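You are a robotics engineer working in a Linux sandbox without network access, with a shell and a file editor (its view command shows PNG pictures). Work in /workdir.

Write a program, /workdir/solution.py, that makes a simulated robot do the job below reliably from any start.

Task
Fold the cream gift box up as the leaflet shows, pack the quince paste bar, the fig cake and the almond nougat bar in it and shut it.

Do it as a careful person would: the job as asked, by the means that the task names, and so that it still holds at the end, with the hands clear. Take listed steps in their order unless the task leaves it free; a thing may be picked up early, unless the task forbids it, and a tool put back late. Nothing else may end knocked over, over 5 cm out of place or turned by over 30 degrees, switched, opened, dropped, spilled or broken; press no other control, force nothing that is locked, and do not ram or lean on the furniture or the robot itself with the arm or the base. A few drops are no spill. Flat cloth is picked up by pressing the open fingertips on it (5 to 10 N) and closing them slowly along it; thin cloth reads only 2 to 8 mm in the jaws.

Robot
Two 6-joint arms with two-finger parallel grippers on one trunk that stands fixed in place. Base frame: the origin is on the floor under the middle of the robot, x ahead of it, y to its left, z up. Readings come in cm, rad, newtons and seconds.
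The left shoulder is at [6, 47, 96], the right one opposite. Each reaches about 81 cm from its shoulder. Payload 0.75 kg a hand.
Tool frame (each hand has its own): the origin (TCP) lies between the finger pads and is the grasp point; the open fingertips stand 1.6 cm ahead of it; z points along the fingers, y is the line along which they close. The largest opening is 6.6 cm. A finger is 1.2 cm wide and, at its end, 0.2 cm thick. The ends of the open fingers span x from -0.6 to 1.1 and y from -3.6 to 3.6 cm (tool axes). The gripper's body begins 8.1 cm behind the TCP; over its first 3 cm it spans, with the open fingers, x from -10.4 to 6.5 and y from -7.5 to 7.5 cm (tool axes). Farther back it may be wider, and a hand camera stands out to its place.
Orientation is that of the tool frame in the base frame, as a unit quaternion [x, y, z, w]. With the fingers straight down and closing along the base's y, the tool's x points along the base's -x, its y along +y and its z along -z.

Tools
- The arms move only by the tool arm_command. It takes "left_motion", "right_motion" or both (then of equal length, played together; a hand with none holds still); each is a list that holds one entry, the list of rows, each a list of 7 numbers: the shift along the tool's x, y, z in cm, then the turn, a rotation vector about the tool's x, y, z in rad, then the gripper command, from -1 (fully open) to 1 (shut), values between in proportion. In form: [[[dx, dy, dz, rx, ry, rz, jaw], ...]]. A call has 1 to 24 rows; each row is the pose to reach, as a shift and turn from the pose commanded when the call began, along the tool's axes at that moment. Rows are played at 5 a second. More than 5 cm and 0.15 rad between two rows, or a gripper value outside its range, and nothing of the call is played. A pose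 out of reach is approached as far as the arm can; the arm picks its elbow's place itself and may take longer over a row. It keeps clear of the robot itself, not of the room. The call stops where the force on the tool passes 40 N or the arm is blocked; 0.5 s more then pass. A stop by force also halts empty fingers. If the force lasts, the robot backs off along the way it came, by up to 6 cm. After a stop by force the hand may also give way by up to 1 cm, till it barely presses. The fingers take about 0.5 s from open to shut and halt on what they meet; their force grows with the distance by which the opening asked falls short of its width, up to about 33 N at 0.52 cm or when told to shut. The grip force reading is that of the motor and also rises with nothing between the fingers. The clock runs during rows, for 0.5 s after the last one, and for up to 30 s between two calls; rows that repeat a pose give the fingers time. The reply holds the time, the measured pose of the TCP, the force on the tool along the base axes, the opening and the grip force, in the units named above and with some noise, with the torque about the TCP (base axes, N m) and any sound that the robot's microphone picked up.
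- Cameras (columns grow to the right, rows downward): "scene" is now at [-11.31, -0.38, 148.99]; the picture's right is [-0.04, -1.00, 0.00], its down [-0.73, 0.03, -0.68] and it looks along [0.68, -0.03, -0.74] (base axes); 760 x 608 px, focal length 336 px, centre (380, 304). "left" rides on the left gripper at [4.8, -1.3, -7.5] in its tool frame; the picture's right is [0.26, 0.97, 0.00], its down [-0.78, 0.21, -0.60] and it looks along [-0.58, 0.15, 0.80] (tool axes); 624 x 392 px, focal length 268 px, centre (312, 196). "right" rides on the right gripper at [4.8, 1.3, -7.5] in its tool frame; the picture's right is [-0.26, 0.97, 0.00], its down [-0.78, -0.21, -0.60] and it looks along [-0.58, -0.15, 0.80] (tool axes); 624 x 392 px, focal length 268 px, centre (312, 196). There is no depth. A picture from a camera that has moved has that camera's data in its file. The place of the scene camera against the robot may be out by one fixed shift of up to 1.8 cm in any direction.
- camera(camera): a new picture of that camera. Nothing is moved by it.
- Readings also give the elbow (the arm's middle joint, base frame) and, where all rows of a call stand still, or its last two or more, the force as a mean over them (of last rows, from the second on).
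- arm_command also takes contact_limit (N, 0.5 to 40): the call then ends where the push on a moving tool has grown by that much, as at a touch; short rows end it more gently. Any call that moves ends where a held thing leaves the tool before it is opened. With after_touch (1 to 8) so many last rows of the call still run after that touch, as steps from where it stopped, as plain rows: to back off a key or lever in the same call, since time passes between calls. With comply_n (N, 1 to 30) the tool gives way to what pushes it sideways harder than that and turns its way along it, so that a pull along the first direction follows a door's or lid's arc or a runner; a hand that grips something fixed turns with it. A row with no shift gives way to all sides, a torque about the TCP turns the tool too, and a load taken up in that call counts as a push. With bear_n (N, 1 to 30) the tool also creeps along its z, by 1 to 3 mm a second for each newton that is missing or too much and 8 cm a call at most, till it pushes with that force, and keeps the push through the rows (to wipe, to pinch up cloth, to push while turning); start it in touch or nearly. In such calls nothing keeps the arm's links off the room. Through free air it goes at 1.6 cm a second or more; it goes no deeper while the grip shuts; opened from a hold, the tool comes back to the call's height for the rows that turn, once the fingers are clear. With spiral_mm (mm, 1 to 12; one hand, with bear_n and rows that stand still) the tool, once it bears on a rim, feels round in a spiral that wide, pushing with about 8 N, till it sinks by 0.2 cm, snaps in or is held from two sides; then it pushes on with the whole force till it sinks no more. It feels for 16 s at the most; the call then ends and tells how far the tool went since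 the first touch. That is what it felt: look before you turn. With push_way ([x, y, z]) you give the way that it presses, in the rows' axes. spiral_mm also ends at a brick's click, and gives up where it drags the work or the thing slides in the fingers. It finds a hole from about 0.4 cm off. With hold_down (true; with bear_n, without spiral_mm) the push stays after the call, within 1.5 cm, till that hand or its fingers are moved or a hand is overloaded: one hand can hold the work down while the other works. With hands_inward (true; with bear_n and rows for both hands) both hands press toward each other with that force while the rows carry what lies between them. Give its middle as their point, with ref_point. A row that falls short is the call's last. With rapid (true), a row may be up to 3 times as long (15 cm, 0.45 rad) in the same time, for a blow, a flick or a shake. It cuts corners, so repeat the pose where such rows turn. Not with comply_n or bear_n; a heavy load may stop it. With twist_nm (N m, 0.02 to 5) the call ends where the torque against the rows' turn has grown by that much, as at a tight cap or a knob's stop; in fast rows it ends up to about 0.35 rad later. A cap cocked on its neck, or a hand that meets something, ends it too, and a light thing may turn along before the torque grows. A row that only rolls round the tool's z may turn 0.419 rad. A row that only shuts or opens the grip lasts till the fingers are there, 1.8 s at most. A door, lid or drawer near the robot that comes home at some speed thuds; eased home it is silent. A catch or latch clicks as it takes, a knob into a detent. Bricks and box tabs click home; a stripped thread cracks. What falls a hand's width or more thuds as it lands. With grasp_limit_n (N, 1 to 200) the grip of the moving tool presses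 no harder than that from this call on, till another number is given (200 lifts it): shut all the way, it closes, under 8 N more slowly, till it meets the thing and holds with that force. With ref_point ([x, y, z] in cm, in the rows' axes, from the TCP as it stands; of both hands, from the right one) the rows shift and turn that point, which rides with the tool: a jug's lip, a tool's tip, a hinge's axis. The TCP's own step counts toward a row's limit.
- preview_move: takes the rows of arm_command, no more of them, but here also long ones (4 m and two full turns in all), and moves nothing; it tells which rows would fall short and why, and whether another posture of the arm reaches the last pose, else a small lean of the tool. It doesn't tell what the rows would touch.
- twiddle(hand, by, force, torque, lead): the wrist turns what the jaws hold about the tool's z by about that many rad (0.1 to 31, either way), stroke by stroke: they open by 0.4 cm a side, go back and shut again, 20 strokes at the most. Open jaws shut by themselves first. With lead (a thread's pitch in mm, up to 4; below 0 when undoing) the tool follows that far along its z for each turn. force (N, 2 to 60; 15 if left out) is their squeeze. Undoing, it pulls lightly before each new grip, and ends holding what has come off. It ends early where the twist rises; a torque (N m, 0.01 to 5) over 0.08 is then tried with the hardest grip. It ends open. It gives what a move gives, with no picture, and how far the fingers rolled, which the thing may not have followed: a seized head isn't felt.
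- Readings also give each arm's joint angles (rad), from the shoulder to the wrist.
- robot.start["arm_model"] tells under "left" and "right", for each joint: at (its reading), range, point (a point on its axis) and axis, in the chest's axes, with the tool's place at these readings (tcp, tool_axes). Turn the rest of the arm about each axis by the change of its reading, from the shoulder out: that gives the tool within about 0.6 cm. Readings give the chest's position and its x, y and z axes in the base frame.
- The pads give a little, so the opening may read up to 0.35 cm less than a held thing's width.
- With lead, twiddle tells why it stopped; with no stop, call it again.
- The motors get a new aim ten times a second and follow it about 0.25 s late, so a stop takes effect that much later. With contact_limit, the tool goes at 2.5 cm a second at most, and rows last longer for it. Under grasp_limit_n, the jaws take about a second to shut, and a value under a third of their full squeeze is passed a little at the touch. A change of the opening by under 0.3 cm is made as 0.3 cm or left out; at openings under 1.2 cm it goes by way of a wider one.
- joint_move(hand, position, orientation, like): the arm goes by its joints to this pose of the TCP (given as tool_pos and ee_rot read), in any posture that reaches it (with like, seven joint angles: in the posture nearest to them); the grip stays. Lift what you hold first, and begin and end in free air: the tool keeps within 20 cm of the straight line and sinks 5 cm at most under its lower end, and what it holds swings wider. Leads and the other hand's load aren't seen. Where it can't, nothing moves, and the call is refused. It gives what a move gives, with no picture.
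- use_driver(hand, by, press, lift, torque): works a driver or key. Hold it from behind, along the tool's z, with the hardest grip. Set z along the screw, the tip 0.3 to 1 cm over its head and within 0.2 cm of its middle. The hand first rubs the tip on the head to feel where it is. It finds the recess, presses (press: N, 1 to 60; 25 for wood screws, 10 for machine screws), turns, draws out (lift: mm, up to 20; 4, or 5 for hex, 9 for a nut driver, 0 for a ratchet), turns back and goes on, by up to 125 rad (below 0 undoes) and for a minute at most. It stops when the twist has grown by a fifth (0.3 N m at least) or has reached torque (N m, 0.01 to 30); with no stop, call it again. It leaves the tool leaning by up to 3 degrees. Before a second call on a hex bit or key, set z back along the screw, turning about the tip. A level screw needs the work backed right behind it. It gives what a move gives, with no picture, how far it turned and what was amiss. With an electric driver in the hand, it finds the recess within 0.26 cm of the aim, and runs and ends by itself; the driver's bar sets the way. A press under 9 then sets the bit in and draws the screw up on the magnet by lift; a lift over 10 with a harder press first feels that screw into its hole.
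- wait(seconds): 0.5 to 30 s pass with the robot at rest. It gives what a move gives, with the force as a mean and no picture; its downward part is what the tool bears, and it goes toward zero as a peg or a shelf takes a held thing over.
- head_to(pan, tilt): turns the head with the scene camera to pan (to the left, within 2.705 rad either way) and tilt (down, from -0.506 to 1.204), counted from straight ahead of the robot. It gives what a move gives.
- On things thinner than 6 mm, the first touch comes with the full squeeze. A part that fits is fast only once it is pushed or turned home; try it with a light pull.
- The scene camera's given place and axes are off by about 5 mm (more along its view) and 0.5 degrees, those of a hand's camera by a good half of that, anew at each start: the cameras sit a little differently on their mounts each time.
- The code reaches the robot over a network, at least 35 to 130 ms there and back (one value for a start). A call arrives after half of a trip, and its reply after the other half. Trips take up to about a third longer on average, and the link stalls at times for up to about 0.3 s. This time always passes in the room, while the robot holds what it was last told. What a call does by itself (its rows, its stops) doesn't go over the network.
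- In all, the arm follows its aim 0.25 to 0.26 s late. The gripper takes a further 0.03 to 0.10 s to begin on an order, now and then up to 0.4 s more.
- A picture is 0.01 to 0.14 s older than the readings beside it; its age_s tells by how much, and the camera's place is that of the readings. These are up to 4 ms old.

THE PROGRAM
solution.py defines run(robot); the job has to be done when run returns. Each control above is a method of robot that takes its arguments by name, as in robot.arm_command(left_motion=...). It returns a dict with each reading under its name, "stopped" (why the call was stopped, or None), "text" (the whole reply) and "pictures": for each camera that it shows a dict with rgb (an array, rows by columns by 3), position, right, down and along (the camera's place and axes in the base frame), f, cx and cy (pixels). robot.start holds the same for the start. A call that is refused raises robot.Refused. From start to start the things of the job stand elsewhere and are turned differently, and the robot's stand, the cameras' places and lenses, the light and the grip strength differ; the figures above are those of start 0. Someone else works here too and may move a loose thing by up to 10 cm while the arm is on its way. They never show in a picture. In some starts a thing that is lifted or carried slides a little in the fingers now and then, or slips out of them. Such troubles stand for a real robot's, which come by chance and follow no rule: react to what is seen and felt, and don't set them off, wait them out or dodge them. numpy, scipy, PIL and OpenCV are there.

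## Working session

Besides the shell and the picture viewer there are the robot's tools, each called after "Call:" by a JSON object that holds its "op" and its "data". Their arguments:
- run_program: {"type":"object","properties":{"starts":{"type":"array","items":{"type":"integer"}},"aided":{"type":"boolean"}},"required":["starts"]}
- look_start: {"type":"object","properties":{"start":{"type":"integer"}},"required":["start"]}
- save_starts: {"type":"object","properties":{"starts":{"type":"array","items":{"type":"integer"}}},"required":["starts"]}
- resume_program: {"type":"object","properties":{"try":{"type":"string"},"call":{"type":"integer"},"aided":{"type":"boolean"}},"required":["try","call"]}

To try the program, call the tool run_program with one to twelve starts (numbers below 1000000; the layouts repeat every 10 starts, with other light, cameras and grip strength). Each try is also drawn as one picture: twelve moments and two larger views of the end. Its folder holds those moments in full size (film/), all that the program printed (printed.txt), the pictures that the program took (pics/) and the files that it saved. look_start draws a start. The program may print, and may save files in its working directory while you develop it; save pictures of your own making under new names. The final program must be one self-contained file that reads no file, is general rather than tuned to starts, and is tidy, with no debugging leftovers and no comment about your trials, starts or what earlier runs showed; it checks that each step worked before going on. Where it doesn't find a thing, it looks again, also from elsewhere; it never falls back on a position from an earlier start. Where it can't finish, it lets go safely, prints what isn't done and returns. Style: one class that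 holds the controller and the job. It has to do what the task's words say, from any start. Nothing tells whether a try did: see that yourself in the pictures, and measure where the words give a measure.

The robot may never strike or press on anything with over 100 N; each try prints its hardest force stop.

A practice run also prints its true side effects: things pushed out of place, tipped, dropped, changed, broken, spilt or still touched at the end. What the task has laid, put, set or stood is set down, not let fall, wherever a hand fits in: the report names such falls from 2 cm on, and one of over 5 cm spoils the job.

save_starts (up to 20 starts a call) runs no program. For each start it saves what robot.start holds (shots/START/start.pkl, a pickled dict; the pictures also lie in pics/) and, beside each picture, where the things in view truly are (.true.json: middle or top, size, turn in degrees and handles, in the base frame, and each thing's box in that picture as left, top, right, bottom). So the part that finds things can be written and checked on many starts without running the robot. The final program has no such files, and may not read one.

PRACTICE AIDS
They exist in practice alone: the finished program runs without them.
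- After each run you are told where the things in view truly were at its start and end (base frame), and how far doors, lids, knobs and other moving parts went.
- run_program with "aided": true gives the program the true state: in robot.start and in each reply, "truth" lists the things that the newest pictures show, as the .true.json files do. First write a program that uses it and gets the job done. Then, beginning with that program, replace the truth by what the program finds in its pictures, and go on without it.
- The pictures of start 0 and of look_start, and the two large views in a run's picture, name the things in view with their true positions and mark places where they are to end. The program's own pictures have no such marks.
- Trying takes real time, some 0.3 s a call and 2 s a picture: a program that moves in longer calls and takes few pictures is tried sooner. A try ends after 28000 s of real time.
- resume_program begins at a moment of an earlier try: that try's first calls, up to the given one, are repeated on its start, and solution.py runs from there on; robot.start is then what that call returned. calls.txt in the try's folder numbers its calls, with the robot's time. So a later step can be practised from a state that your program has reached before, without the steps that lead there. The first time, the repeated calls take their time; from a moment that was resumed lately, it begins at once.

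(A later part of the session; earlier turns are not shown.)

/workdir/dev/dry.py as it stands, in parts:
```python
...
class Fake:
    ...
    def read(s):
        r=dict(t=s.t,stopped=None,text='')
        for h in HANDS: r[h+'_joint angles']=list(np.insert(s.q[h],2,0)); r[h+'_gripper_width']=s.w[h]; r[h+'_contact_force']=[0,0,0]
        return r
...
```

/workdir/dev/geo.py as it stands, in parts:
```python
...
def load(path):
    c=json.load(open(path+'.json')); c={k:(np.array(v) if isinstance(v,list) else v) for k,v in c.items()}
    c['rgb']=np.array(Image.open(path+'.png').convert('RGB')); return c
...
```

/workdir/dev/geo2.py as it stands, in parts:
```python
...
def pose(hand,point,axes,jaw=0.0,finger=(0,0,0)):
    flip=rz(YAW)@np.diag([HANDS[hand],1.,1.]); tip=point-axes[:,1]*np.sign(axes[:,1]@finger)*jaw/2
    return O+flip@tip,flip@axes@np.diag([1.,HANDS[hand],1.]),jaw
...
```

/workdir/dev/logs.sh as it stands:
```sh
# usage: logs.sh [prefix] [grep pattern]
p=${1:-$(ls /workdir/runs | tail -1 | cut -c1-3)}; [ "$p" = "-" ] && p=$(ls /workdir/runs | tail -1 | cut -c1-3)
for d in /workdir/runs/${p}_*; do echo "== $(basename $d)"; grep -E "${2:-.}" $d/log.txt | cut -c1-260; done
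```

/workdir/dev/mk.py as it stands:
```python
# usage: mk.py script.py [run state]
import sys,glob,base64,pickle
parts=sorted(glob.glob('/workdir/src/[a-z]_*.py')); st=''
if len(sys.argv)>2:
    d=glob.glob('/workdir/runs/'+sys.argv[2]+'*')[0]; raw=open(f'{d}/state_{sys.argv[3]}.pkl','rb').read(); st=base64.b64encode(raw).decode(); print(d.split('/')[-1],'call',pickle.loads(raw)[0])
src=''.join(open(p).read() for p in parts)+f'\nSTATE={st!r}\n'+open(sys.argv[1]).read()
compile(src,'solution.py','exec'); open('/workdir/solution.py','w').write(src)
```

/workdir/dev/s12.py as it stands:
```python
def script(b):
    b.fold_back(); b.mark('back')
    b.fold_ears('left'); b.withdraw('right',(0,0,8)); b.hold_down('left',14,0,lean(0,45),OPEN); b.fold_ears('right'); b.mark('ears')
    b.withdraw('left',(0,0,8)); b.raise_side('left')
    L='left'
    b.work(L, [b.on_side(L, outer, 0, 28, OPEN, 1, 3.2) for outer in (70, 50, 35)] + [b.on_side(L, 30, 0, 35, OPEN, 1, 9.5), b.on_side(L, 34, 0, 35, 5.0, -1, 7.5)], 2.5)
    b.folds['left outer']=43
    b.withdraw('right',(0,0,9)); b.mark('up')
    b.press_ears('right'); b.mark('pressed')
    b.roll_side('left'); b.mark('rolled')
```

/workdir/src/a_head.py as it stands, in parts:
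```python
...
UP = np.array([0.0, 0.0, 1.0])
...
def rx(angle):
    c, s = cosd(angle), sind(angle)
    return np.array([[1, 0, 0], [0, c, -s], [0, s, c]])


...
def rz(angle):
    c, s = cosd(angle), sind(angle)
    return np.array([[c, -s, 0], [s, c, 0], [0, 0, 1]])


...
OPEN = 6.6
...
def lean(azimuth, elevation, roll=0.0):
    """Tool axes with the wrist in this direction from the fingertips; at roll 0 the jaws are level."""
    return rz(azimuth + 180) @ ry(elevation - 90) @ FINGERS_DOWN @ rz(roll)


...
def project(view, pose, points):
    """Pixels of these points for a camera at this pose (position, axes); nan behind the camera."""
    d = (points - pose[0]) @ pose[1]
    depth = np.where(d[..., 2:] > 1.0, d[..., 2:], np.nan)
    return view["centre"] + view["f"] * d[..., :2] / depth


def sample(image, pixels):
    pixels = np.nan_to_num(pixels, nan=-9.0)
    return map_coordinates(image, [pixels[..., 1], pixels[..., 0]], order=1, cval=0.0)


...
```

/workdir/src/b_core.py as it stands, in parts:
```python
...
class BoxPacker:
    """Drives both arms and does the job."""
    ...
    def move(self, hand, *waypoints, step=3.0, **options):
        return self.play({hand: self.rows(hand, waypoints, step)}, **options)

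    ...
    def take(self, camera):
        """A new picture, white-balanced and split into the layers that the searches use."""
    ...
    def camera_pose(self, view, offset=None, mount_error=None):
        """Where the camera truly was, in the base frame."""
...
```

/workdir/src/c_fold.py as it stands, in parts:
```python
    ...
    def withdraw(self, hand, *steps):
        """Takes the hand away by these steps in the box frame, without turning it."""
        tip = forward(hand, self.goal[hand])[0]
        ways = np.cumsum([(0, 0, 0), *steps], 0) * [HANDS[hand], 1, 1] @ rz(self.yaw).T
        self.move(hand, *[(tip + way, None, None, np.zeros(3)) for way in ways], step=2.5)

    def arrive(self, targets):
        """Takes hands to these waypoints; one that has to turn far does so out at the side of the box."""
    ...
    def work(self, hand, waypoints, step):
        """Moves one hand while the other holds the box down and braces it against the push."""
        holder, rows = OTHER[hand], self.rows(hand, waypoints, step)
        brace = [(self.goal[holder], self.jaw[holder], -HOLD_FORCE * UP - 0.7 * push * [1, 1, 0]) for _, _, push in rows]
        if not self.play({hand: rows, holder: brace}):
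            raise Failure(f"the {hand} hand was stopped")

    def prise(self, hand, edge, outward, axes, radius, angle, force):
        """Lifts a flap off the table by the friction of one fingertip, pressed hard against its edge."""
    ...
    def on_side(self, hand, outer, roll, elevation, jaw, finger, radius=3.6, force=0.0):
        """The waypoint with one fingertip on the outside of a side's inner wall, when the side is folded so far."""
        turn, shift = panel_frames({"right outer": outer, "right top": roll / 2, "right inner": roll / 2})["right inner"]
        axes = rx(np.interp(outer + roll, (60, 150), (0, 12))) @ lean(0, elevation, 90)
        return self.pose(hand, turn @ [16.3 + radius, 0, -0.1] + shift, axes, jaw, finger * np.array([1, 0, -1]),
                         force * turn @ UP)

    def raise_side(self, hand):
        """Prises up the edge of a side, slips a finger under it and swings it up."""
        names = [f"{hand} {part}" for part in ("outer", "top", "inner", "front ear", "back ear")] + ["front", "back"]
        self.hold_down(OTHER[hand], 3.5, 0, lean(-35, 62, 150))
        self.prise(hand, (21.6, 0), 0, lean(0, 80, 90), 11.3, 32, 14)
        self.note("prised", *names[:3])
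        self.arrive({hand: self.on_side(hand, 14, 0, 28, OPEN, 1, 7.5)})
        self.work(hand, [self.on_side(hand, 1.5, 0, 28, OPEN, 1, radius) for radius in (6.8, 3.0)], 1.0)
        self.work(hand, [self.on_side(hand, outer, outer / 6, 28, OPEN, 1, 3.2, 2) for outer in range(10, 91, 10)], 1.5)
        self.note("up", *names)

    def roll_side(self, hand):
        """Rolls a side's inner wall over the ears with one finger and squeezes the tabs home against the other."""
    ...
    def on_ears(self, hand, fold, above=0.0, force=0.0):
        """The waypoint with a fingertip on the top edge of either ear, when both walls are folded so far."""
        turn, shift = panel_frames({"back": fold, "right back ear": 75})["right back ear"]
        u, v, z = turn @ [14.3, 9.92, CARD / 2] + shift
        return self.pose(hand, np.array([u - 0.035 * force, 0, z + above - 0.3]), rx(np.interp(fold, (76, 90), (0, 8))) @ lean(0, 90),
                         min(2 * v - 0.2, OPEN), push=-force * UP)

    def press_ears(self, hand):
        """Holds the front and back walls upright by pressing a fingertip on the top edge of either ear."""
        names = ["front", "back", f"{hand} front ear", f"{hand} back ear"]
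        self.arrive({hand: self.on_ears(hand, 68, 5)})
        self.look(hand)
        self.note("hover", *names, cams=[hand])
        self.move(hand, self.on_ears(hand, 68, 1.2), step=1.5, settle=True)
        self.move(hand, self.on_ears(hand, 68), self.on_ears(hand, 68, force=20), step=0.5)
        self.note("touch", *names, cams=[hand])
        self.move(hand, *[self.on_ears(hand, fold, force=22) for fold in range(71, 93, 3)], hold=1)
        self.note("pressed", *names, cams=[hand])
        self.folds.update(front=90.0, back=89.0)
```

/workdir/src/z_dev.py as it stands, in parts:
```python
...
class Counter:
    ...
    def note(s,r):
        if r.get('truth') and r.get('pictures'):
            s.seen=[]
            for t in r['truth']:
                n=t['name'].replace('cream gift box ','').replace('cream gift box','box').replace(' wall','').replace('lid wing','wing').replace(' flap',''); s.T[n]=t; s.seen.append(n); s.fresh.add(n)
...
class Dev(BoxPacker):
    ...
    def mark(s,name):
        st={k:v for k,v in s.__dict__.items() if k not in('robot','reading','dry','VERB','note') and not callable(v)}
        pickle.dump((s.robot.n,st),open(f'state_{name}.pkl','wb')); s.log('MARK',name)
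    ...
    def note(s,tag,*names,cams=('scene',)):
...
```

View /workdir/start0/pics/000_scene.png

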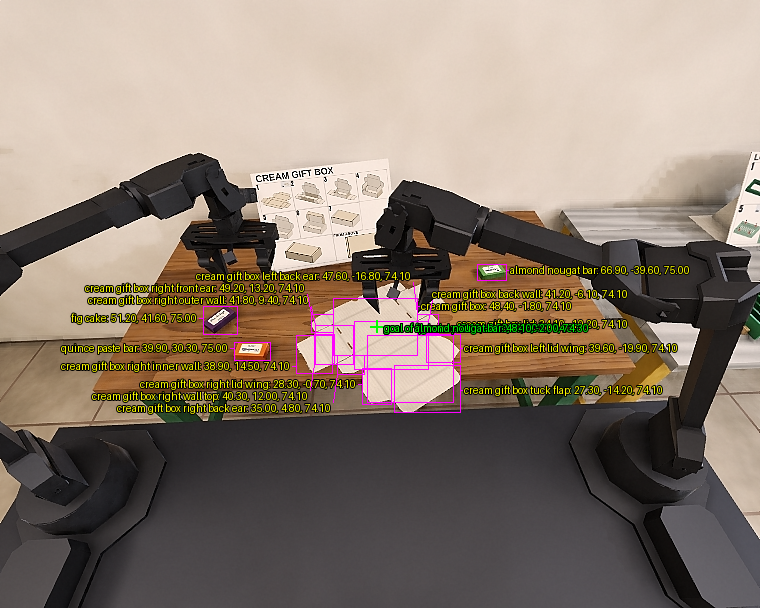

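```bash
cd /workdir && cat dev/hand.py && sed -i 's/axes = rx(np.interp(outer + roll, (60, 150), (0, 12)))/axes = rx(np.interp(outer + roll, (40, 130), (0, 24)))/; s/rx(np.interp(fold, (76, 90), (0, 8))) @ lean(0, 90)/rx(np.interp(fold, (76, 90), (0, 10))) @ lean(0, 90)/' src/c_fold.py && python3 dev/mk.py dev/s12.py 028 front && python3 dev/dry.py 2>&1 | tail -22
```

```text
# shape of a hand in its tool frame (convex parts), clearances and drawings; needs a_head names in globals
import numpy as np, itertools, functools
from scipy.spatial import ConvexHull
def boxpts(x,y,z): return np.array(list(itertools.product(x,y,z)),float)
@functools.lru_cache(None)
def parts(jaw,side=1):
    out={}
    for s in (-1,1):
        out['f%s'%('+' if s>0 else '-')]=np.concatenate([boxpts((-0.16,0.88),(s*jaw/2,s*(jaw/2+0.2)),(1.6,)),boxpts((-2.0,2.3),(s*jaw/2,s*(jaw/2+2.2)),(-4.6,)),boxpts((-1.8,2.0),(s*jaw/2,s*(jaw/2+2.8)),(-8.1,))])
    out['rail']=boxpts((-2.8,2.5),(-7.5,7.5),(-8.1,-10.5))
    out['cam']=np.concatenate([boxpts((4.0,6.5),(side*0.2,side*2.4),(-7.2,-9)),boxpts((2,),(0,side*1.5),(-9,-10.5))])
    out['d405']=np.concatenate([boxpts((-10.4,-6),(-2.3,2.3),(-9.5,-14)),boxpts((-2.5,),(-2,2),(-9.5,-12))])
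    out['body']=boxpts((-2.8,2.5),(-3.5,3.5),(-10.5,-22))
    res={}
    for n,P in out.items():
        H=ConvexHull(P); E=set()
        for s in H.simplices: E|={tuple(sorted(p)) for p in itertools.combinations(s,2)}
        S=np.concatenate([np.linspace(P[a],P[b],max(2,int(np.linalg.norm(P[a]-P[b])/0.8))) for a,b in E])
        res[n]=(P,np.unique(H.equations.round(6),axis=0),S)
    return res
def panel_grid(outline):
    lo,hi=outline.min(0),outline.max(0); g=np.array([(u,v,0.15) for u in np.arange(lo[0],hi[0],0.5) for v in np.arange(lo[1],hi[1],0.5)])
    c=np.float32(outline[:,:2]); g=g[[cv2.pointPolygonTest(c,(float(p[0]),float(p[1])),False)>0 for p in g]]
    return np.concatenate([g.reshape(-1,3),outline]+[np.linspace(a,b,int(np.linalg.norm(a-b)/0.3)+2) for a,b in zip(outline,np.roll(outline,1,0))])
GRID={n:panel_grid(p[3]) for n,p in PANELS.items()}
def sdist(eq,pts): return (pts@eq[:,:3].T+eq[:,3]).max(1).min()
def clearances(hands,origin,yaw,folds,far=66):
    out={}; fr=panel_frames(folds); W={n:origin+(g@fr[n][0].T+fr[n][1])@rz(yaw).T for n,g in GRID.items()}
    world={}
    for h,(tip,R,jaw) in hands.items():
        ps=parts(round(float(jaw),1),HANDS[h]); loc={n:(w-tip)@R+TIP for n,w in W.items()}
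        for n,(P,eq,S) in ps.items():
            S=tip+(S-TIP)@R.T; world[h,n]=S; k=h[0].upper()+'.'+n
            out[k,'table']=S[:,2].min()-origin[2]
            out[k,'platform']=np.maximum(S[:,0]-19.5,S[:,2]-83).min(); out[k,'leaflet']=(far+0.25*(S[:,2]-origin[2])-S[:,0]).min()
            for m,l in loc.items(): out[k,m]=sdist(eq,l)-0.15
    if len(hands)==2:
        for a,b_ in (('left','right'),('right','left')):
            tip,R,jaw=hands[a]
            for n,(P,eq,S) in parts(round(float(jaw),1),HANDS[a]).items():
                for m in parts(6.6):
                    key=('L.'+n,'R.'+m) if a=='left' else ('L.'+m,'R.'+n)
                    out[key]=min(out.get(key,99),sdist(eq,(world[b_,m]-tip)@R+TIP))
    return out
def tight(c,limit=0.8): return {k:round(float(v),1) for k,v in sorted(c.items(),key=lambda x:x[1]) if v<(limit if k[1][:2]!='R.' else limit+1)}
def draw(hands,origin,yaw,folds,label='',S=7):
    ims=[]; fr=panel_frames(folds)
    for ax,c in (((0,1),(0,4)),((0,2),(0,15)),((1,2),(2,15))):
        im=np.full((40*S,56*S if ax[0]==0 else 44*S,3),255,np.uint8); px=lambda P:np.int32(np.c_[(P[:,ax[0]]-c[0])*S+im.shape[1]/2,-(P[:,ax[1]]-c[1])*S+im.shape[0]/2])
        for n,p in PANELS.items(): cv2.polylines(im,[px(p[3]@fr[n][0].T+fr[n][1])],True,(0,140,0),1,cv2.LINE_AA)
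        for h,(tip,R,jaw) in hands.items():
            for n,(P,_,_) in parts(round(float(jaw),1),HANDS[h]).items(): cv2.polylines(im,[cv2.convexHull(px((tip+(P-TIP)@R.T-origin)@rz(yaw)))],True,(200,0,0) if h=='left' else (0,0,220),1,cv2.LINE_AA)
        cv2.rectangle(im,(0,0),(im.shape[1]-1,im.shape[0]-1),(0,0,0)); ims.append(im)
    cv2.putText(ims[0],label,(4,14),0,0.5,(0,0,0)); return np.hstack(ims)
028_start7 call 90
#159 fold_ears 28 R.f+|right back ear:-0.5@5 R.f-|right back ear:-0.3@7
#169 fold_ears 28 R.f-|right front ear:-0.5@7 R.f+|right front ear:-0.4@9 R.cam|right front ear:0.7@27
#177 withdraw 8 L.f+|left outer:0.1@1 L.f-|left outer:0.1@1 L.f-|left top:0.6@1 L.f+|left top:0.6@1
#187 raise_side/prise 3 L.f+|left inner:0.6@2
#188 raise_side/prise 12 L.f+|left inner:-0.1@7 L.f-|left top:0.7@3 L.f-|left inner:0.7@3 L.f-|left outer:0.8@7
#198 raise_side 7 L.f+|left inner:-0.3@5
#212 press_ears 3 R.f+|right front ear:0.7@2 R.f-|right back ear:0.7@2
#213 press_ears 7 R.f+|right front ear:-0.2@3 R.f-|right back ear:-0.2@3
#217 press_ears 8 R.f+|right front ear:-0.1@7 R.f-|right back ear:-0.0@1
#221 roll_side 11 R.rail|right wing:0.1@1 R.rail|lid:0.1@1 R.rail|tuck:0.5@1 L.f-|left inner:-0.0@3 L.f+|left inner:-0.1@9
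#225 roll_side 4 R.rail|right wing:0.1@1 R.rail|lid:0.1@1 R.rail|tuck:0.5@1
#229 roll_side 4 R.rail|right wing:0.1@1 R.rail|lid:0.1@1 R.rail|tuck:0.5@1 L.d405|tuck:0.5@3
#233 roll_side 3 R.rail|right wing:0.1@1 R.rail|lid:0.1@1 L.d405|tuck:0.4@1 R.rail|tuck:0.5@1 L.rail|R.d405:0.8@2 L.f+|left front ear:0.7@2
#237 roll_side 3 R.rail|right wing:0.1@1 R.rail|lid:0.1@1 L.f+|left front ear:-0.1@2 L.d405|tuck:0.4@1 L.f+|left back ear:0.1@2 R.rail|tuck:0.5@1
#241 roll_side 3 L.f+|left front ear:-0.4@1 L.f+|left back ear:-0.1@1 R.rail|right wing:0.1@1 R.rail|lid:0.1@1 L.d405|tuck:0.4@2 R.rail|tuck:0.5@1
#245 roll_side 2 L.f+|left front ear:-0.6@1 L.f+|left back ear:-0.0@1 R.rail|right wing:0.1@1 R.rail|lid:0.1@1 L.d405|lid:0.4@1 L.d405|tuck:0.5@1
#249 roll_side 2 L.f+|left front ear:-0.6@1 L.f+|left back ear:-0.0@1 R.rail|right wing:0.1@1 R.rail|lid:0.1@1 L.f+|left outer:0.2@1 L.d405|left wing:0.3@1
#253 roll_side 1 L.f+|left front ear:-0.7@0 L.f+|left back ear:0.1@0 R.rail|right wing:0.1@0 R.rail|lid:0.1@0 L.d405|left wing:0.1@0 L.f+|left outer:0.3@0
#257 roll_side 2 L.f+|left front ear:-0.6@1 R.rail|right wing:0.1@1 R.rail|lid:0.1@1 L.d405|left wing:0.2@1 L.f-|left front ear:0.4@1 L.d405|lid:0.4@1
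#261 roll_side 1 L.f+|left outer:-0.2@0 R.rail|right wing:0.1@0 R.rail|lid:0.1@0 L.d405|left wing:0.2@0 L.f+|left front ear:0.4@0 L.f+|left back ear:0.4@0
#262 roll_side/withdraw 5 R.rail|right wing:0.1@1 R.rail|lid:0.1@1 L.f+|left front ear:0.4@1 L.f+|left back ear:0.4@1 L.d405|tuck:0.4@1 R.rail|tuck:0.5@1
dry ok, calls 175 time 184
```

Call:
{"op": "resume_program", "data": {"try": "028_start7", "call": 90, "aided": true}}

```text
start 7: the program ran to its end; ended at 362 s after 151 calls; force stops 0; side effects: gift right front ear is still touched; gift right back ear is still touched; picture: runs/038_start7/film.png
truly, at the start (base frame, cm): cream gift box middle [37.3, -10.1, 74.1], turned -60.0 degrees; quince paste bar middle [36.7, 33.9, 75.0], turned -105.0 degrees; cream gift box inside top [37.6, -9.9, 74.3], turned -60.0 degrees; fig cake middle [46.9, 31.6, 75.0], turned 27.0 degrees; almond nougat bar middle [30.0, -37.5, 75.0], turned -171.0 degrees; cream gift box left inner wall middle [27.8, 6.3, 74.1], turned to 0.0 degrees (shut 90.0, open 0.0); cream gift box left wall top middle [29.3, 3.8, 74.1], turned to 0.0 degrees (shut 90.0, open 0.0); cream gift box left back ear middle [38.2, 4.9, 74.1], turned to 0.0 degrees (shut 90.0, open 0.0); cream gift box front wall middle [30.1, -14.3, 74.1], turned to 0.0 degrees (shut 90.0, open 0.0); cream gift box left outer wall middle [30.8, 1.2, 74.1], turned to -0.0 degrees (shut 90.0, open 0.0); cream gift box right front ear middle [36.4, -25.0, 74.1], turned to -0.0 degrees (shut 90.0, open 0.0); cream gift box left lid wing middle [46.2, 8.0, 74.1], turned to 0.0 degrees (shut 90.0, open 0.0); cream gift box right outer wall middle [43.8, -21.3, 74.1], turned to -0.0 degrees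 (shut 90.0, open 0.0); cream gift box left front ear middle [23.9, -3.4, 74.1], turned to -0.0 degrees (shut 90.0, open 0.0); cream gift box right wall top middle [45.3, -23.9, 74.1], turned to 0.0 degrees (shut 90.0, open 0.0); cream gift box back wall middle [44.6, -5.8, 74.1], turned to -0.0 degrees (shut 90.0, open 0.0)
truly, at the end (base frame, cm): cream gift box middle [38.6, 0.5, 74.1], turned -90.0 degrees; quince paste bar middle [37.3, 30.6, 75.0], turned -105.0 degrees; cream gift box inside top [39.0, 0.5, 74.3], turned -90.0 degrees; fig cake middle [46.9, 31.6, 75.0], turned 27.0 degrees; almond nougat bar middle [30.0, -37.5, 75.0], turned -171.0 degrees; cream gift box right front ear middle [35.6, -9.8, 76.6], turned to 83.9 degrees (shut 90.0, open 0.0); cream gift box right back ear middle [42.3, -9.8, 76.9], turned to 82.7 degrees (shut 90.0, open 0.0); cream gift box left lid wing middle [44.4, 11.6, 85.2], turned to 18.2 degrees (shut 90.0, open 0.0); cream gift box right outer wall middle [38.7, -12.5, 74.1], turned to -0.0 degrees (shut 90.0, open 0.0); cream gift box right wall top middle [38.8, -15.5, 74.2], turned to 0.9 degrees (shut 90.0, open 0.0); cream gift box right lid wing middle [45.1, -10.6, 85.2], turned to 0.1 degrees (shut 90.0, open 0.0); cream gift box left back ear middle [42.2, 11.2, 76.9], turned to 75.0 degrees (shut 90.0, open 0.0); cream gift box left front ear middle [35.1, 11.8, 76.6], turned to 59.1 degrees (shut 90.0, open 0.0); cream gift box right inner wall middle [38.8, -18.4, 74.2], turned to -0.0 degrees (shut 90.0, open 0.0); cream gift box left outer wall middle [38.5, 13.5, 74.2], turned to 0.0 degrees (shut 90.0, open 0.0); cream gift box lid middle [45.0, 0.6, 85.0], turned to 6.2 degrees (shut 90.0, open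 0.0)
truly, parts that move: cream gift box left inner wall turns from 90 (shut) to 0 (open) degrees: 0 at the start, 0 to 10.4 on the way, 10.4 at the end; cream gift box left wall top turns from 90 (shut) to 0 (open) degrees: 0 at the start, -0.5 to 0.3 on the way, -0 at the end; cream gift box left back ear turns from 90 (shut) to 0 (open) degrees: 0 at the start, -0.8 to 158.9 on the way, 75 at the end; cream gift box front wall turns from 90 (shut) to 0 (open) degrees: 0 at the start, 0 to 92.4 on the way, 92.4 at the end; cream gift box left outer wall turns from 90 (shut) to 0 (open) degrees: -0 at the start, -0 to 1 on the way, 0 at the end; cream gift box right front ear turns from 90 (shut) to 0 (open) degrees: -0 at the start, -0.2 to 153.1 on the way, 83.9 at the end; cream gift box left lid wing turns from 90 (shut) to 0 (open) degrees: 0 at the start, 0 to 36.2 on the way, 18.2 at the end; cream gift box right outer wall turns from 90 (shut) to 0 (open) degrees: -0 at the start, -0 to 1.4 on the way, -0 at the end
```

```bash
cd /workdir && sh dev/logs.sh 038 | tail -62
```

```text
== 038_start7
#96 180s    under front:55 back:0 Lwing:1 box [37.9, -0.1, 81.1] -90.0 tilt 15 F [-4 -9  3] [-2  1 -5]
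#99 184s    pinched 0.22 front:73 back:2 Lwing:36 box [38.3, 0.5, 74.3] -90.0 tilt 2 F [ 4 11 -1] [ 5 -3  9]
#107 195s    held front:71 back:8 Lwing:36 box [38.5, 0.5, 74.1] -90.0 F [ 4  8 -1] [ 2  0 14]
#109 199s    pushed back:87 lid:7 Lwing:22 box [38.4, 0.5, 74.1] -89.0 F [ 2 10 -8] [ 1 -3 15]
#119 217s    pushed back:~137 lid:26 Lwing:21 box [38.3, 0.5, 74.2] -89.0 F [0 4 5] [ 3 -4 19]
#123 221s    back done back:~71 lid:? Lwing:18 box [38.3, 0.5, 74.2] -89.0 F [ 2  5 -5] [ 3 -3 20]
#123 221s MARK back
#126 223s    look 187 err [ 0.2  -0.38] 0.7 {}
#129 230s    pushed back:63 Lbe:159 box [38.3, 0.5, 74.2] -89.0 F [-5 -5  3] [ 2 -2 20]
#131 232s    ear done back:~62 Lbe:81 box [38.3, 0.5, 74.2] -89.0 F [ 3  4 -6] [ 2 -3 21]
#134 234s    look 258 err [ 0.27 -0.56] 0.5 {}
#137 241s    pushed front:67 Lfe:150 box [38.5, 0.4, 74.2] -89.0 F [0 2 2] [ 2 -3 20]
#139 243s    ear done front:~66 Lfe:76 box [38.5, 0.4, 74.2] -89.0 F [ 0  0 -5] [ 2 -2 21]
#146 253s    look 258 err [-0.25 -0.38] 0.4 {}
#149 260s    pushed back:65 Rbe:153 box [38.5, 0.4, 74.1] -90.0 F [-4 -4 23] [ 4 -6  4]
#151 262s    ear done back:~62 Rbe:78 box [38.5, 0.4, 74.1] -90.0 F [-4 -4 24] [-3  5 -7]
#154 264s    look 295 err [-0.38 -0.32] 0.0 {}
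#157 271s    pushed front:67 Rfe:153 box [38.5, 0.4, 74.1] -90.0 F [-3 -3 24] [0 2 2]
#159 273s    ear done front:~64 Rfe:78 box [38.5, 0.4, 74.1] -90.0 F [-4 -4 23] [ 0 -1 -5]
#159 273s MARK ears
#171 294s    look 282 err [-0.41 -0.32] -1.0 {}
#177 307s    prised Louter:0 Ltop:0 Linner:10 box [38.6, 0.5, 74.1] -90.0 F [ 5  7 -3] [ 0  0 15]
#185 319s    up Louter:0 Ltop:0 Linner:? Lfe:76 Lbe:81 front:67 back:64 box [38.6, 0.5, 74.1] -90.0 F [-4 -4  3] [-1  0 16]
#187 324s MARK up
#193 335s    look 240 err [-0.26 -0.62] 0.2 {}
#194 335s    hover front:~66 back:~62 Rfe:78 Rbe:78 box [38.6, 0.5, 74.1] -90.0 F [ 0 -2  2] [ 6 -5  0]
#197 338s    touch front:67 back:66 Rfe:86 Rbe:85 box [38.6, 0.5, 74.1] -89.0 F [ 0 -1  2] [ 9 -8 24]
#199 341s    pressed front:92 back:83 Rfe:83 Rbe:82 box [38.6, 0.5, 74.1] -89.0 F [ 0 -1  3] [-1  2 24]
#199 341s MARK pressed
#203 344s    up Louter:0 Ltop:0 Linner:? Lfe:76 Lbe:81 front:~88 back:~79 box [38.6, 0.5, 74.1] -89.0 F [ 0  1 -4] [ 0  2 24]
#207 346s    roll 50 Louter:0 Ltop:0 Linner:? Lfe:76 Lbe:81 front:~88 back:~79 box [38.6, 0.5, 74.1] -89.0 F [-4 -4  1] [ 0  3 23]
#211 347s    roll 80 Louter:0 Ltop:0 Linner:? Lfe:76 Lbe:81 front:~88 back:~79 box [38.6, 0.5, 74.1] -89.0 F [-6 -4  2] [ 0  2 22]
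#215 349s    roll 105 Louter:0 Ltop:0 Linner:? Lfe:76 Lbe:81 front:~88 back:~79 box [38.6, 0.5, 74.1] -89.0 F [-6 -3  2] [-1  2 23]
#215 349s MARK astride
#219 351s    roll 120 Louter:0 Ltop:0 Linner:? Lfe:76 Lbe:81 front:~88 back:~79 box [38.6, 0.5, 74.1] -89.0 F [-3  0  2] [ 0  3 22]
#223 352s    roll 135 Louter:0 Ltop:0 Linner:? Lfe:76 Lbe:81 front:~88 back:~79 box [38.6, 0.5, 74.1] -89.0 F [0 0 9] [ 0  2 21]
#227 354s    roll 150 Louter:0 Ltop:0 Linner:? Lfe:76 Lbe:80 front:~88 back:~79 box [38.6, 0.5, 74.1] -89.0 F [ 2  1 11] [ 0  2 22]
#231 355s    roll 165 Louter:0 Ltop:0 Linner:? Lfe:76 Lbe:80 front:~88 back:~79 box [38.6, 0.5, 74.1] -89.0 F [ 3  1 14] [ 0  2 22]
#234 357s    roll 175 Louter:0 Ltop:0 Linner:10 Lfe:73 Lbe:80 front:~88 back:~79 box [38.6, 0.5, 74.1] -89.0 F [ 4  1 10] [ 0  1 22]
#236 358s    squeezed 0.00 Louter:0 Ltop:0 Linner:10 Lfe:51 Lbe:75 front:~89 back:~78 box [38.6, 0.5, 74.1] -90.0 F [ 3  4 -4] [ 0  1 22]
#236 358s MARK squeezed
#241 361s    released Louter:0 Ltop:? Linner:? Lfe:59 Lbe:75 front:~89 back:~78 box [38.6, 0.5, 74.1] -90.0 F [ 0  0 -4] [ 0  1 21]
#241 361s MARK rolled
```

```bash
cd /workdir && python3 - <<'E'
import re
p='src/c_fold.py'; s=open(p).read()
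old=s[s.index("        self.prise(hand, (21.6, 0)"):s.index("        self.note(\"up\", *names)\n\n    def roll_side")]
new='''        self.prise(hand, (21.6, 0), 0, lean(0, 80, 90), 5.5, 36, 14)
        self.note("prised", *names[:3])
        axes = lean(0, 28, 90)

        def under(u, z, force=0.0):
            return self.pose(hand, np.array([u, 0, z]), axes, OPEN, -UP, -force * UP)

        self.arrive({hand: under(23.5, 3.5)})
        self.move(hand, under(23.2, 1.0), step=1.5, settle=True)
        self.work(hand, [under(23.0, 0.2), under(22.9, 0.2, 4), under(22.8, 0.2, 4), under(19.3, 0.2, 3)], 0.5)
        self.work(hand, [self.on_side(hand, outer, outer / 6, 28, OPEN, 1, 3.2, 2) for outer in range(10, 91, 10)], 1.5)
'''
s=s.replace(old,new)
old=s[s.index("        return self.pose(hand, np.array([u - 0.035 * force, 0,"):s.index("    def press_ears")]
new='''        tilt = np.interp(fold, (76, 90), (0, 10))
        return self.pose(hand, np.array([u - 0.035 * force, 0.06 * tilt, z + above - 0.3]), rx(tilt) @ lean(0, 90),
                         min(2 * v - 0.2, OPEN), push=-force * UP)

'''
s=s.replace(old,new).replace("fold, force=22) for fold in range(71, 93, 3)","fold, force=25) for fold in range(71, 93, 3)")
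open(p,'w').write(s)
E
cat > dev/s12.py <<'E'
def script(b):
    b.withdraw('left',(0,0,8)); b.raise_side('left')
    L='left'
    b.work(L, [b.on_side(L, outer, 0, 28, OPEN, 1, 3.2) for outer in (70, 50, 35)] + [b.on_side(L, 30, 0, 35, OPEN, 1, 9.5), b.on_side(L, 34, 0, 35, 5.0, -1, 7.5)], 2.5)
    b.folds['left outer']=43
    b.withdraw('right',(0,0,9)); b.mark('up')
    b.press_ears('right'); b.mark('pressed')
    b.roll_side('left'); b.mark('rolled')
E
python3 dev/mk.py dev/s12.py 038 ears && CHECK=0 python3 dev/dry.py 2>&1 | tail -3
```

```text
038_start7 call 159
dry ok, calls 89 time 82
```

Call:
{"op": "resume_program", "data": {"try": "038_start7", "call": 159, "aided": true}}

```text
start 7: the program ran to its end; ended at 312 s after 22 calls; force stops 1, the hardest at 42 N; side effects: gift is still touched; gift quince is still touched; picture: runs/039_start7/film.png
truly, at the start (base frame, cm): cream gift box middle [37.3, -10.1, 74.1], turned -60.0 degrees; quince paste bar middle [36.7, 33.9, 75.0], turned -105.0 degrees; cream gift box inside top [37.6, -9.9, 74.3], turned -60.0 degrees; fig cake middle [46.9, 31.6, 75.0], turned 27.0 degrees; almond nougat bar middle [30.0, -37.5, 75.0], turned -171.0 degrees; cream gift box left inner wall middle [27.8, 6.3, 74.1], turned to 0.0 degrees (shut 90.0, open 0.0); cream gift box left wall top middle [29.3, 3.8, 74.1], turned to 0.0 degrees (shut 90.0, open 0.0); cream gift box left back ear middle [38.2, 4.9, 74.1], turned to 0.0 degrees (shut 90.0, open 0.0); cream gift box front wall middle [30.1, -14.3, 74.1], turned to 0.0 degrees (shut 90.0, open 0.0); cream gift box left outer wall middle [30.8, 1.2, 74.1], turned to -0.0 degrees (shut 90.0, open 0.0); cream gift box right front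 ear middle [36.4, -25.0, 74.1], turned to -0.0 degrees (shut 90.0, open 0.0); cream gift box left lid wing middle [46.2, 8.0, 74.1], turned to 0.0 degrees (shut 90.0, open 0.0); cream gift box right outer wall middle [43.8, -21.3, 74.1], turned to -0.0 degrees (shut 90.0, open 0.0); cream gift box left front ear middle [23.9, -3.4, 74.1], turned to -0.0 degrees (shut 90.0, open 0.0); cream gift box right wall top middle [45.3, -23.9, 74.1], turned to 0.0 degrees (shut 90.0, open 0.0); cream gift box back wall middle [44.6, -5.8, 74.1], turned to -0.0 degrees (shut 90.0, open 0.0)
truly, at the end (base frame, cm): cream gift box middle [38.7, 0.2, 74.1], turned -90.0 degrees; quince paste bar middle [36.8, 33.8, 75.0], turned -105.0 degrees; cream gift box inside top [39.1, 0.2, 74.3], turned -90.0 degrees; fig cake middle [46.9, 31.6, 75.0], turned 27.0 degrees; almond nougat bar middle [30.0, -37.5, 75.0], turned -171.0 degrees; cream gift box left inner wall middle [38.6, 19.2, 74.4], turned to 1.1 degrees (shut 90.0, open 0.0); cream gift box front wall middle [31.9, 0.2, 76.6], turned to 66.8 degrees (shut 90.0, open 0.0); cream gift box back wall middle [45.6, 0.3, 76.5], turned to 63.8 degrees (shut 90.0, open 0.0); cream gift box right back ear middle [43.3, -10.3, 77.5], turned to 77.5 degrees (shut 90.0, open 0.0); cream gift box left wall top middle [38.6, 16.2, 74.2], turned to 3.9 degrees (shut 90.0, open 0.0); cream gift box right outer wall middle [38.7, -12.8, 74.2], turned to 0.1 degrees (shut 90.0, open 0.0); cream gift box left outer wall middle [38.6, 13.2, 74.2], turned to 0.0 degrees (shut 90.0, open 0.0); cream gift box right wall top middle [38.7, -15.7, 74.2], turned to 0.9 degrees (shut 90.0, open 0.0); cream gift box left back ear middle [43.2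, 10.7, 77.5], turned to 80.7 degrees (shut 90.0, open 0.0); cream gift box left front ear middle [34.1, 10.8, 77.4], turned to 76.3 degrees (shut 90.0, open 0.0); cream gift box lid middle [48.4, 0.3, 84.3], turned to 9.4 degrees (shut 90.0, open 0.0)
truly, parts that move: cream gift box left inner wall turns from 90 (shut) to 0 (open) degrees: 0 at the start, 0 to 15.4 on the way, 1.1 at the end; cream gift box left wall top turns from 90 (shut) to 0 (open) degrees: 0 at the start, 0 to 18.5 on the way, 3.9 at the end; cream gift box left back ear turns from 90 (shut) to 0 (open) degrees: 0 at the start, -0.8 to 158.9 on the way, 80.7 at the end; cream gift box front wall turns from 90 (shut) to 0 (open) degrees: 0 at the start, 0 to 76.7 on the way, 66.8 at the end; cream gift box left outer wall turns from 90 (shut) to 0 (open) degrees: -0 at the start, -0 to 1 on the way, 0 at the end; cream gift box right front ear turns from 90 (shut) to 0 (open) degrees: -0 at the start, -0.2 to 153.1 on the way, 77.8 at the end; cream gift box left lid wing turns from 90 (shut) to 0 (open) degrees: 0 at the start, 0 to 36.2 on the way, 18.3 at the end; cream gift box right outer wall turns from 90 (shut) to 0 (open) degrees: -0 at the start, -0 to 1.4 on the way, 0.1 at the end
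FAILED , in work
    super().work(h,*a,**k)
    ~~~~~~~~~~~~^^^^^^^^^^
  File "solution.py", line 756, in work
    raise Failure(f"the {hand} hand was stopped")
<run_path>.Failure: the left hand was stopped
```

```bash
cd /workdir && sh dev/logs.sh | tail -32
```

```text
== 039_start7
#171 294s    look 286 err [-0.4  -0.32] -1.1 {}
#176 304s    prised Louter:0 Ltop:4 Linner:1 box [38.6, 0.2, 74.1] -90.0 F [ 5  7 -3] [ 2 -1 18]
   #181 TEXT ['stopped in row 4 (left hand): the force on the tool passed its limit at 42 N (the readings are from after the stop); the commanded pose is now the measured one']
#181 312s Traceback (most recent call last):
  File "solution.py", line 1021, in run
    try: script(b)
         ~~~~~~^^^
  File "solution.py", line 1026, in script
    b.withdraw('left',(0,0,8)); b.raise_side('left')
                                ~~~~~~~~~~~~^^^^^^^^
  File "solution.py", line 899, in raise_side
    self.work(hand, [under(23.0, 0.2), under(22.9, 0.2, 4), under(22.8, 0.2, 4), under(19.3, 0.2, 3)], 0.5)
    ~~~~~~~~~^^^^^^^^^^^^^^^^^^^^^^^^^^^^^^^^^^^^^^^^^^^^^^^^^^^^^^^^^^^^^^^^^^^^^^^^^^^^^^^^^^^^^^^^^^^^^^
  File "solution.py", line 1006, in work
    super().work(h,*a,**k)
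    ~~~~~~~~~~~~^^^^^^^^^^
  File "solution.py", line 756, in work
    raise Failure(f"the {hand} hand was stopped")
<run_path>.Failure: the left hand was stopped
```

```bash
cd /workdir && ls v | head -30; ls shots/7 shots/7/pics; python3 - <<'E'
import json
for s in range(10):
    t=json.load(open(f'/workdir/shots/{s}/pics/000_scene.true.json'))
    t=t if isinstance(t,list) else t.get('things',t)
    print(s,[(x['name'].split()[0][:3],x['centre'][:2],x['yaw']) for x in t if 'gift' not in x['name']])
print([x for x in t if 'quince' in x['name'] or 'inside' in x['name']])
E
ls runs/016_start7/pics | tail -20
```

```text
a.png
b.png
c.png
m0.png
m1.png
shots/7:
pics
start.pkl

shots/7/pics:
000_left.json
000_left.png
000_left.true.json
000_right.json
000_right.png
000_right.true.json
000_scene.json
000_scene.png
000_scene.true.json
0 [('qui', [39.9, 30.3], 85.0), ('fig', [51.2, 41.6], -37.0), ('alm', [66.9, -39.6], 100.0)]
1 [('qui', [32.7, 29.9], -76.0), ('fig', [44.8, 33.4], -57.0), ('alm', [34.9, -42.9], -22.0)]
2 [('qui', [27.1, 31.3], 73.0), ('fig', [53.3, 30.1], 14.0), ('alm', [26.2, -26.9], -43.0)]
3 [('qui', [55.2, 33.1], -3.0), ('fig', [33.7, 40.4], 36.0), ('alm', [23.1, -28.1], 67.0)]
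4 [('qui', [36.4, 33.7], -92.0), ('fig', [47.3, 35.9], 32.0), ('alm', [36.7, -27.5], 77.0)]
5 [('qui', [44.3, 40.0], -64.0), ('fig', [32.2, 31.6], 17.0), ('alm', [43.9, -26.6], 55.0)]
6 [('qui', [37.3, 34.9], -173.0), ('fig', [52.8, 33.3], 13.0), ('alm', [44.0, -31.8], -18.0)]
7 [('qui', [36.7, 33.9], -105.0), ('fig', [46.9, 31.6], 27.0), ('alm', [30.0, -37.5], -171.0)]
8 [('qui', [28.2, 29.0], -36.0), ('fig', [62.7, 31.8], -33.0), ('alm', [37.6, -28.0], 18.0)]
9 [('qui', [30.5, 33.7], -8.0), ('fig', [51.5, 35.0], -149.0), ('alm', [42.2, -29.0], 20.0)]
[{'name': 'quince paste bar', 'centre': [30.5, 33.7, 75.0], 'size': [7.8, 4.2, 2.1], 'yaw': -8.0, 'tilt': 0, 'foot_top_z': [74.0, 76.1], 'box': [255, 326, 289, 362]}, {'name': 'cream gift box inside', 'top': [32.6, 8.3, 74.3], 'size': [16.2, 8.8], 'yaw': -163.0}]
038_scene.json
038_scene.png
040_left.json
040_left.png
041_right.json
041_right.png
044_left.json
044_left.png
045_right.json
045_right.png
047_left.json
047_left.png
048_right.json
048_right.png
051_left.json
051_left.png
052_right.json
052_right.png
062_scene.json
062_scene.png
```

```bash
cd /workdir && python3 - <<'E'
from PIL import Image
M=Image.new('RGB',(1280,800))
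M.paste(Image.open('runs/016_start7/pics/062_scene.png').crop((130,80,630,360)).resize((1000,560),Image.LANCZOS),(0,0))
import json
for s in range(10):
    t=json.load(open(f'/workdir/shots/{s}/pics/000_scene.true.json')); im=Image.open(f'shots/{s}/pics/000_scene.png')
    for k,x in enumerate([x for x in t if 'gift' not in x['name']]):
        b=x['box']; c=((b[0]+b[2])//2,(b[1]+b[3])//2)
        M.paste(im.crop((c[0]-24,c[1]-15,c[0]+24,c[1]+15)).resize((128,80),Image.LANCZOS),(s*128,560+80*k))
M.save('v/b.png')
E
```

```text
Traceback (most recent call last):
  File "<stdin>", line 7, in <module>
TypeError: string indices must be integers, not 'str'
```

View /workdir/v/b.png

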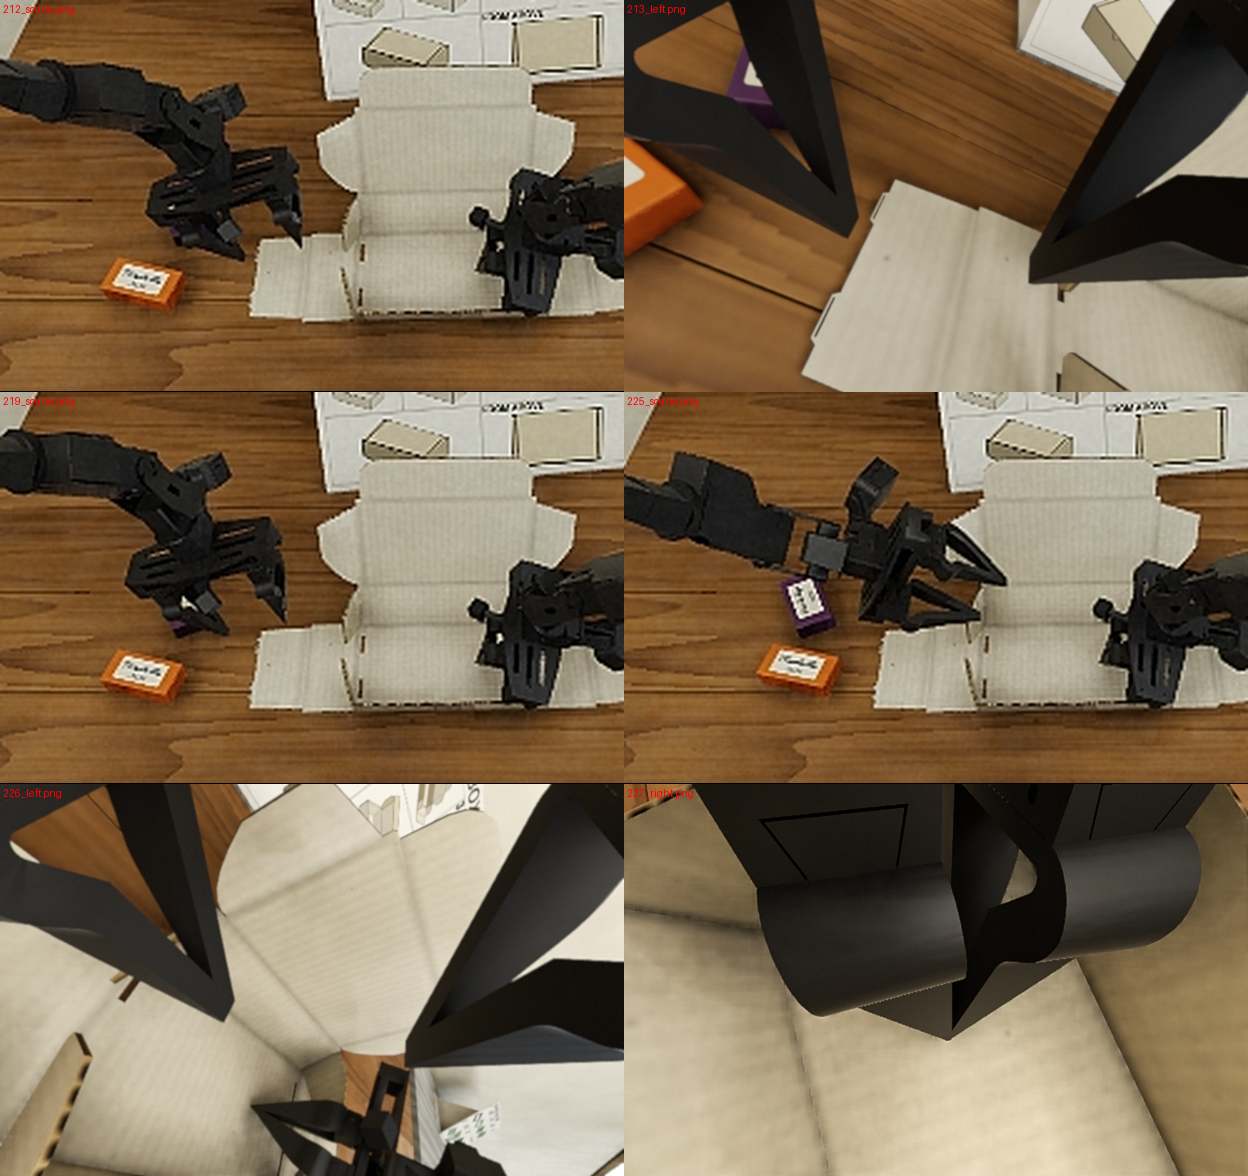

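```bash
cd /workdir && python3 - <<'E'
from PIL import Image
M=Image.new('RGB',(1280,800))
M.paste(Image.open('runs/016_start7/pics/062_scene.png').crop((130,80,630,360)).resize((1000,560),Image.LANCZOS),(0,0))
import json
for s in range(10):
    t=json.load(open(f'/workdir/shots/{s}/pics/000_scene.true.json'))['things']; im=Image.open(f'shots/{s}/pics/000_scene.png')
    for k,x in enumerate([x for x in t if 'gift' not in x['name']]):
        b=x['box']; c=((b[0]+b[2])//2,(b[1]+b[3])//2)
        M.paste(im.crop((c[0]-24,c[1]-15,c[0]+24,c[1]+15)).resize((128,80),Image.LANCZOS),(s*128,560+80*k))
M.save('v/b.png')
E
```

```text
(no output)
```

View /workdir/v/b.png

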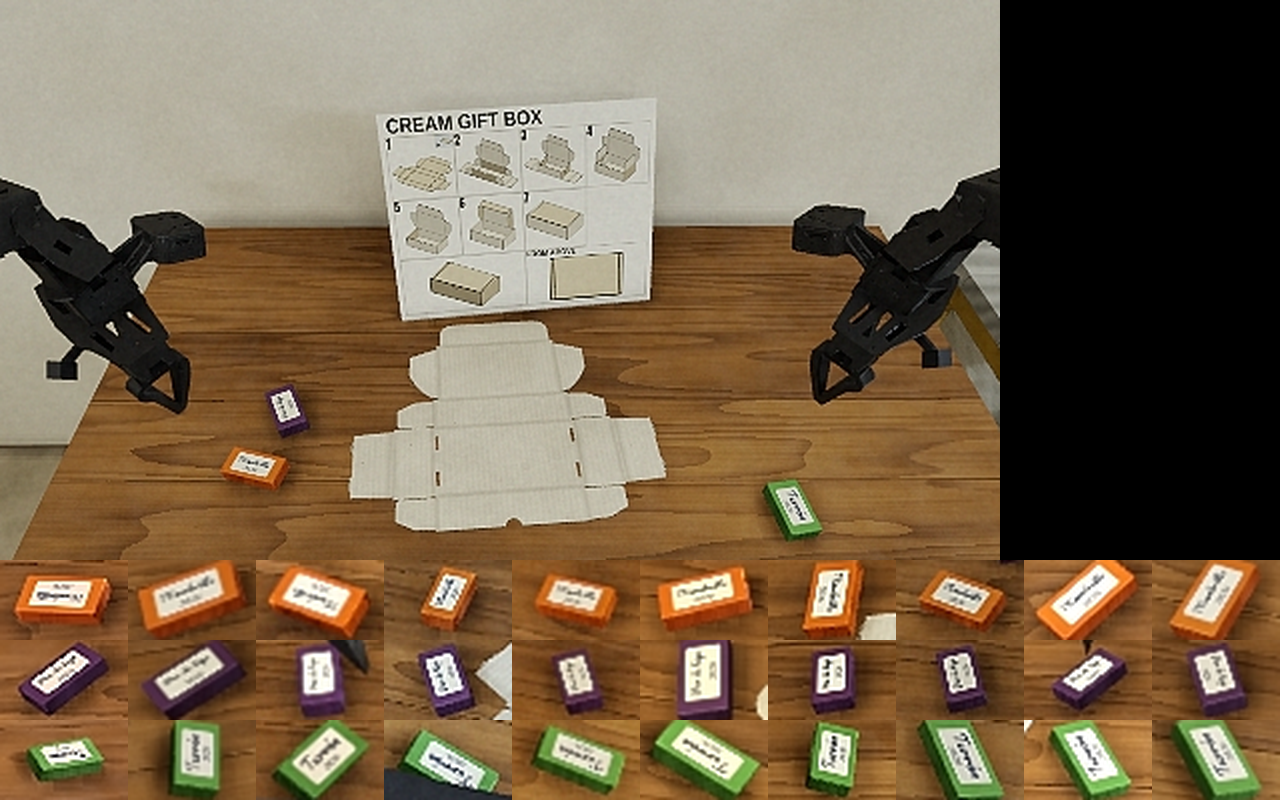

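```bash
cd /workdir && cat > dev/p1.py <<'E'
import pickle,json
exec(open('/workdir/src/a_head.py').read()); exec(open('/workdir/src/b_core.py').read()); np.set_printoptions(precision=2,suppress=True,linewidth=200)
class R:
    def __init__(s,k): s.start=pickle.load(open(f'/workdir/shots/{k}/start.pkl','rb'))
    def camera(s,camera): return s.start
if __name__=='__main__':
  tiles=[]; S={}
  for k in range(30):
    b=BoxPacker(R(k))
    for cam in ('scene','left','right'):
        v=b.take(cam); pose=b.camera_pose(v)
        for t in json.load(open(f'/workdir/shots/{k}/pics/000_{cam}.true.json'))['things']:
            if 'gift' in t['name']: continue
            g=np.stack(np.meshgrid(np.arange(-7,7,.1),np.arange(-7,7,.1),indexing='ij'),-1); P=np.concatenate([g,0*g[...,:1]],-1)@rz(t['yaw']).T+[*t['centre'][:2],76.1]
            px=project(v,pose,P); im=np.stack([sample(v[c],px) for c in('blue','green','red')],-1)
            if cam!='scene' and (im.sum(-1)>0).mean()>0.8: tiles.append(im)
            l=t['box']; crop=np.stack([v[c][max(l[1],0):l[3],max(l[0],0):l[2]].ravel() for c in('red','green','blue')],-1); r,gg,bb=crop.T+1
            n=t['name'][:3]; sel={'qui':(bb/r<0.3)&(gg/r<0.6)&(r>60),'fig':(gg/r<0.8)&(bb/r>0.7),'alm':gg/r>1.15}[n]
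            if sel.sum()>30: S.setdefault((n,cam=='scene'),[]).append([np.median(r[sel]),np.median(gg[sel]/r[sel]),np.median(bb[sel]/r[sel])])
        w=v['wood']>0; r,gg,bb=v['red'][w],v['green'][w],v['blue'][w]
        S.setdefault(('wood',cam=='scene'),[]).append([np.median(r),np.median(gg/r),np.median(bb/r),np.percentile(gg/r,2),np.percentile(bb/r,2)])
  for k,a in S.items(): a=np.array(a); print(k,len(a),a.min(0),np.median(a,0),a.max(0))
  tiles=tiles[:27]; tiles+=[0*tiles[0]]*(-len(tiles)%9)
  cv2.imwrite('/workdir/v/b.png',np.vstack([np.hstack(tiles[i:i+9]) for i in range(0,len(tiles),9)]).clip(0,255))
E
python3 dev/p1.py
```

```text
Traceback (most recent call last):
  File "/workdir/dev/p1.py", line 17, in <module>
    l=t['box']; crop=np.stack([v[c][max(l[1],0):l[3],max(l[0],0):l[2]].ravel() for c in('red','green','blue')],-1); r,gg,bb=crop.T+1
      ~^^^^^^^
KeyError: 'box'
```

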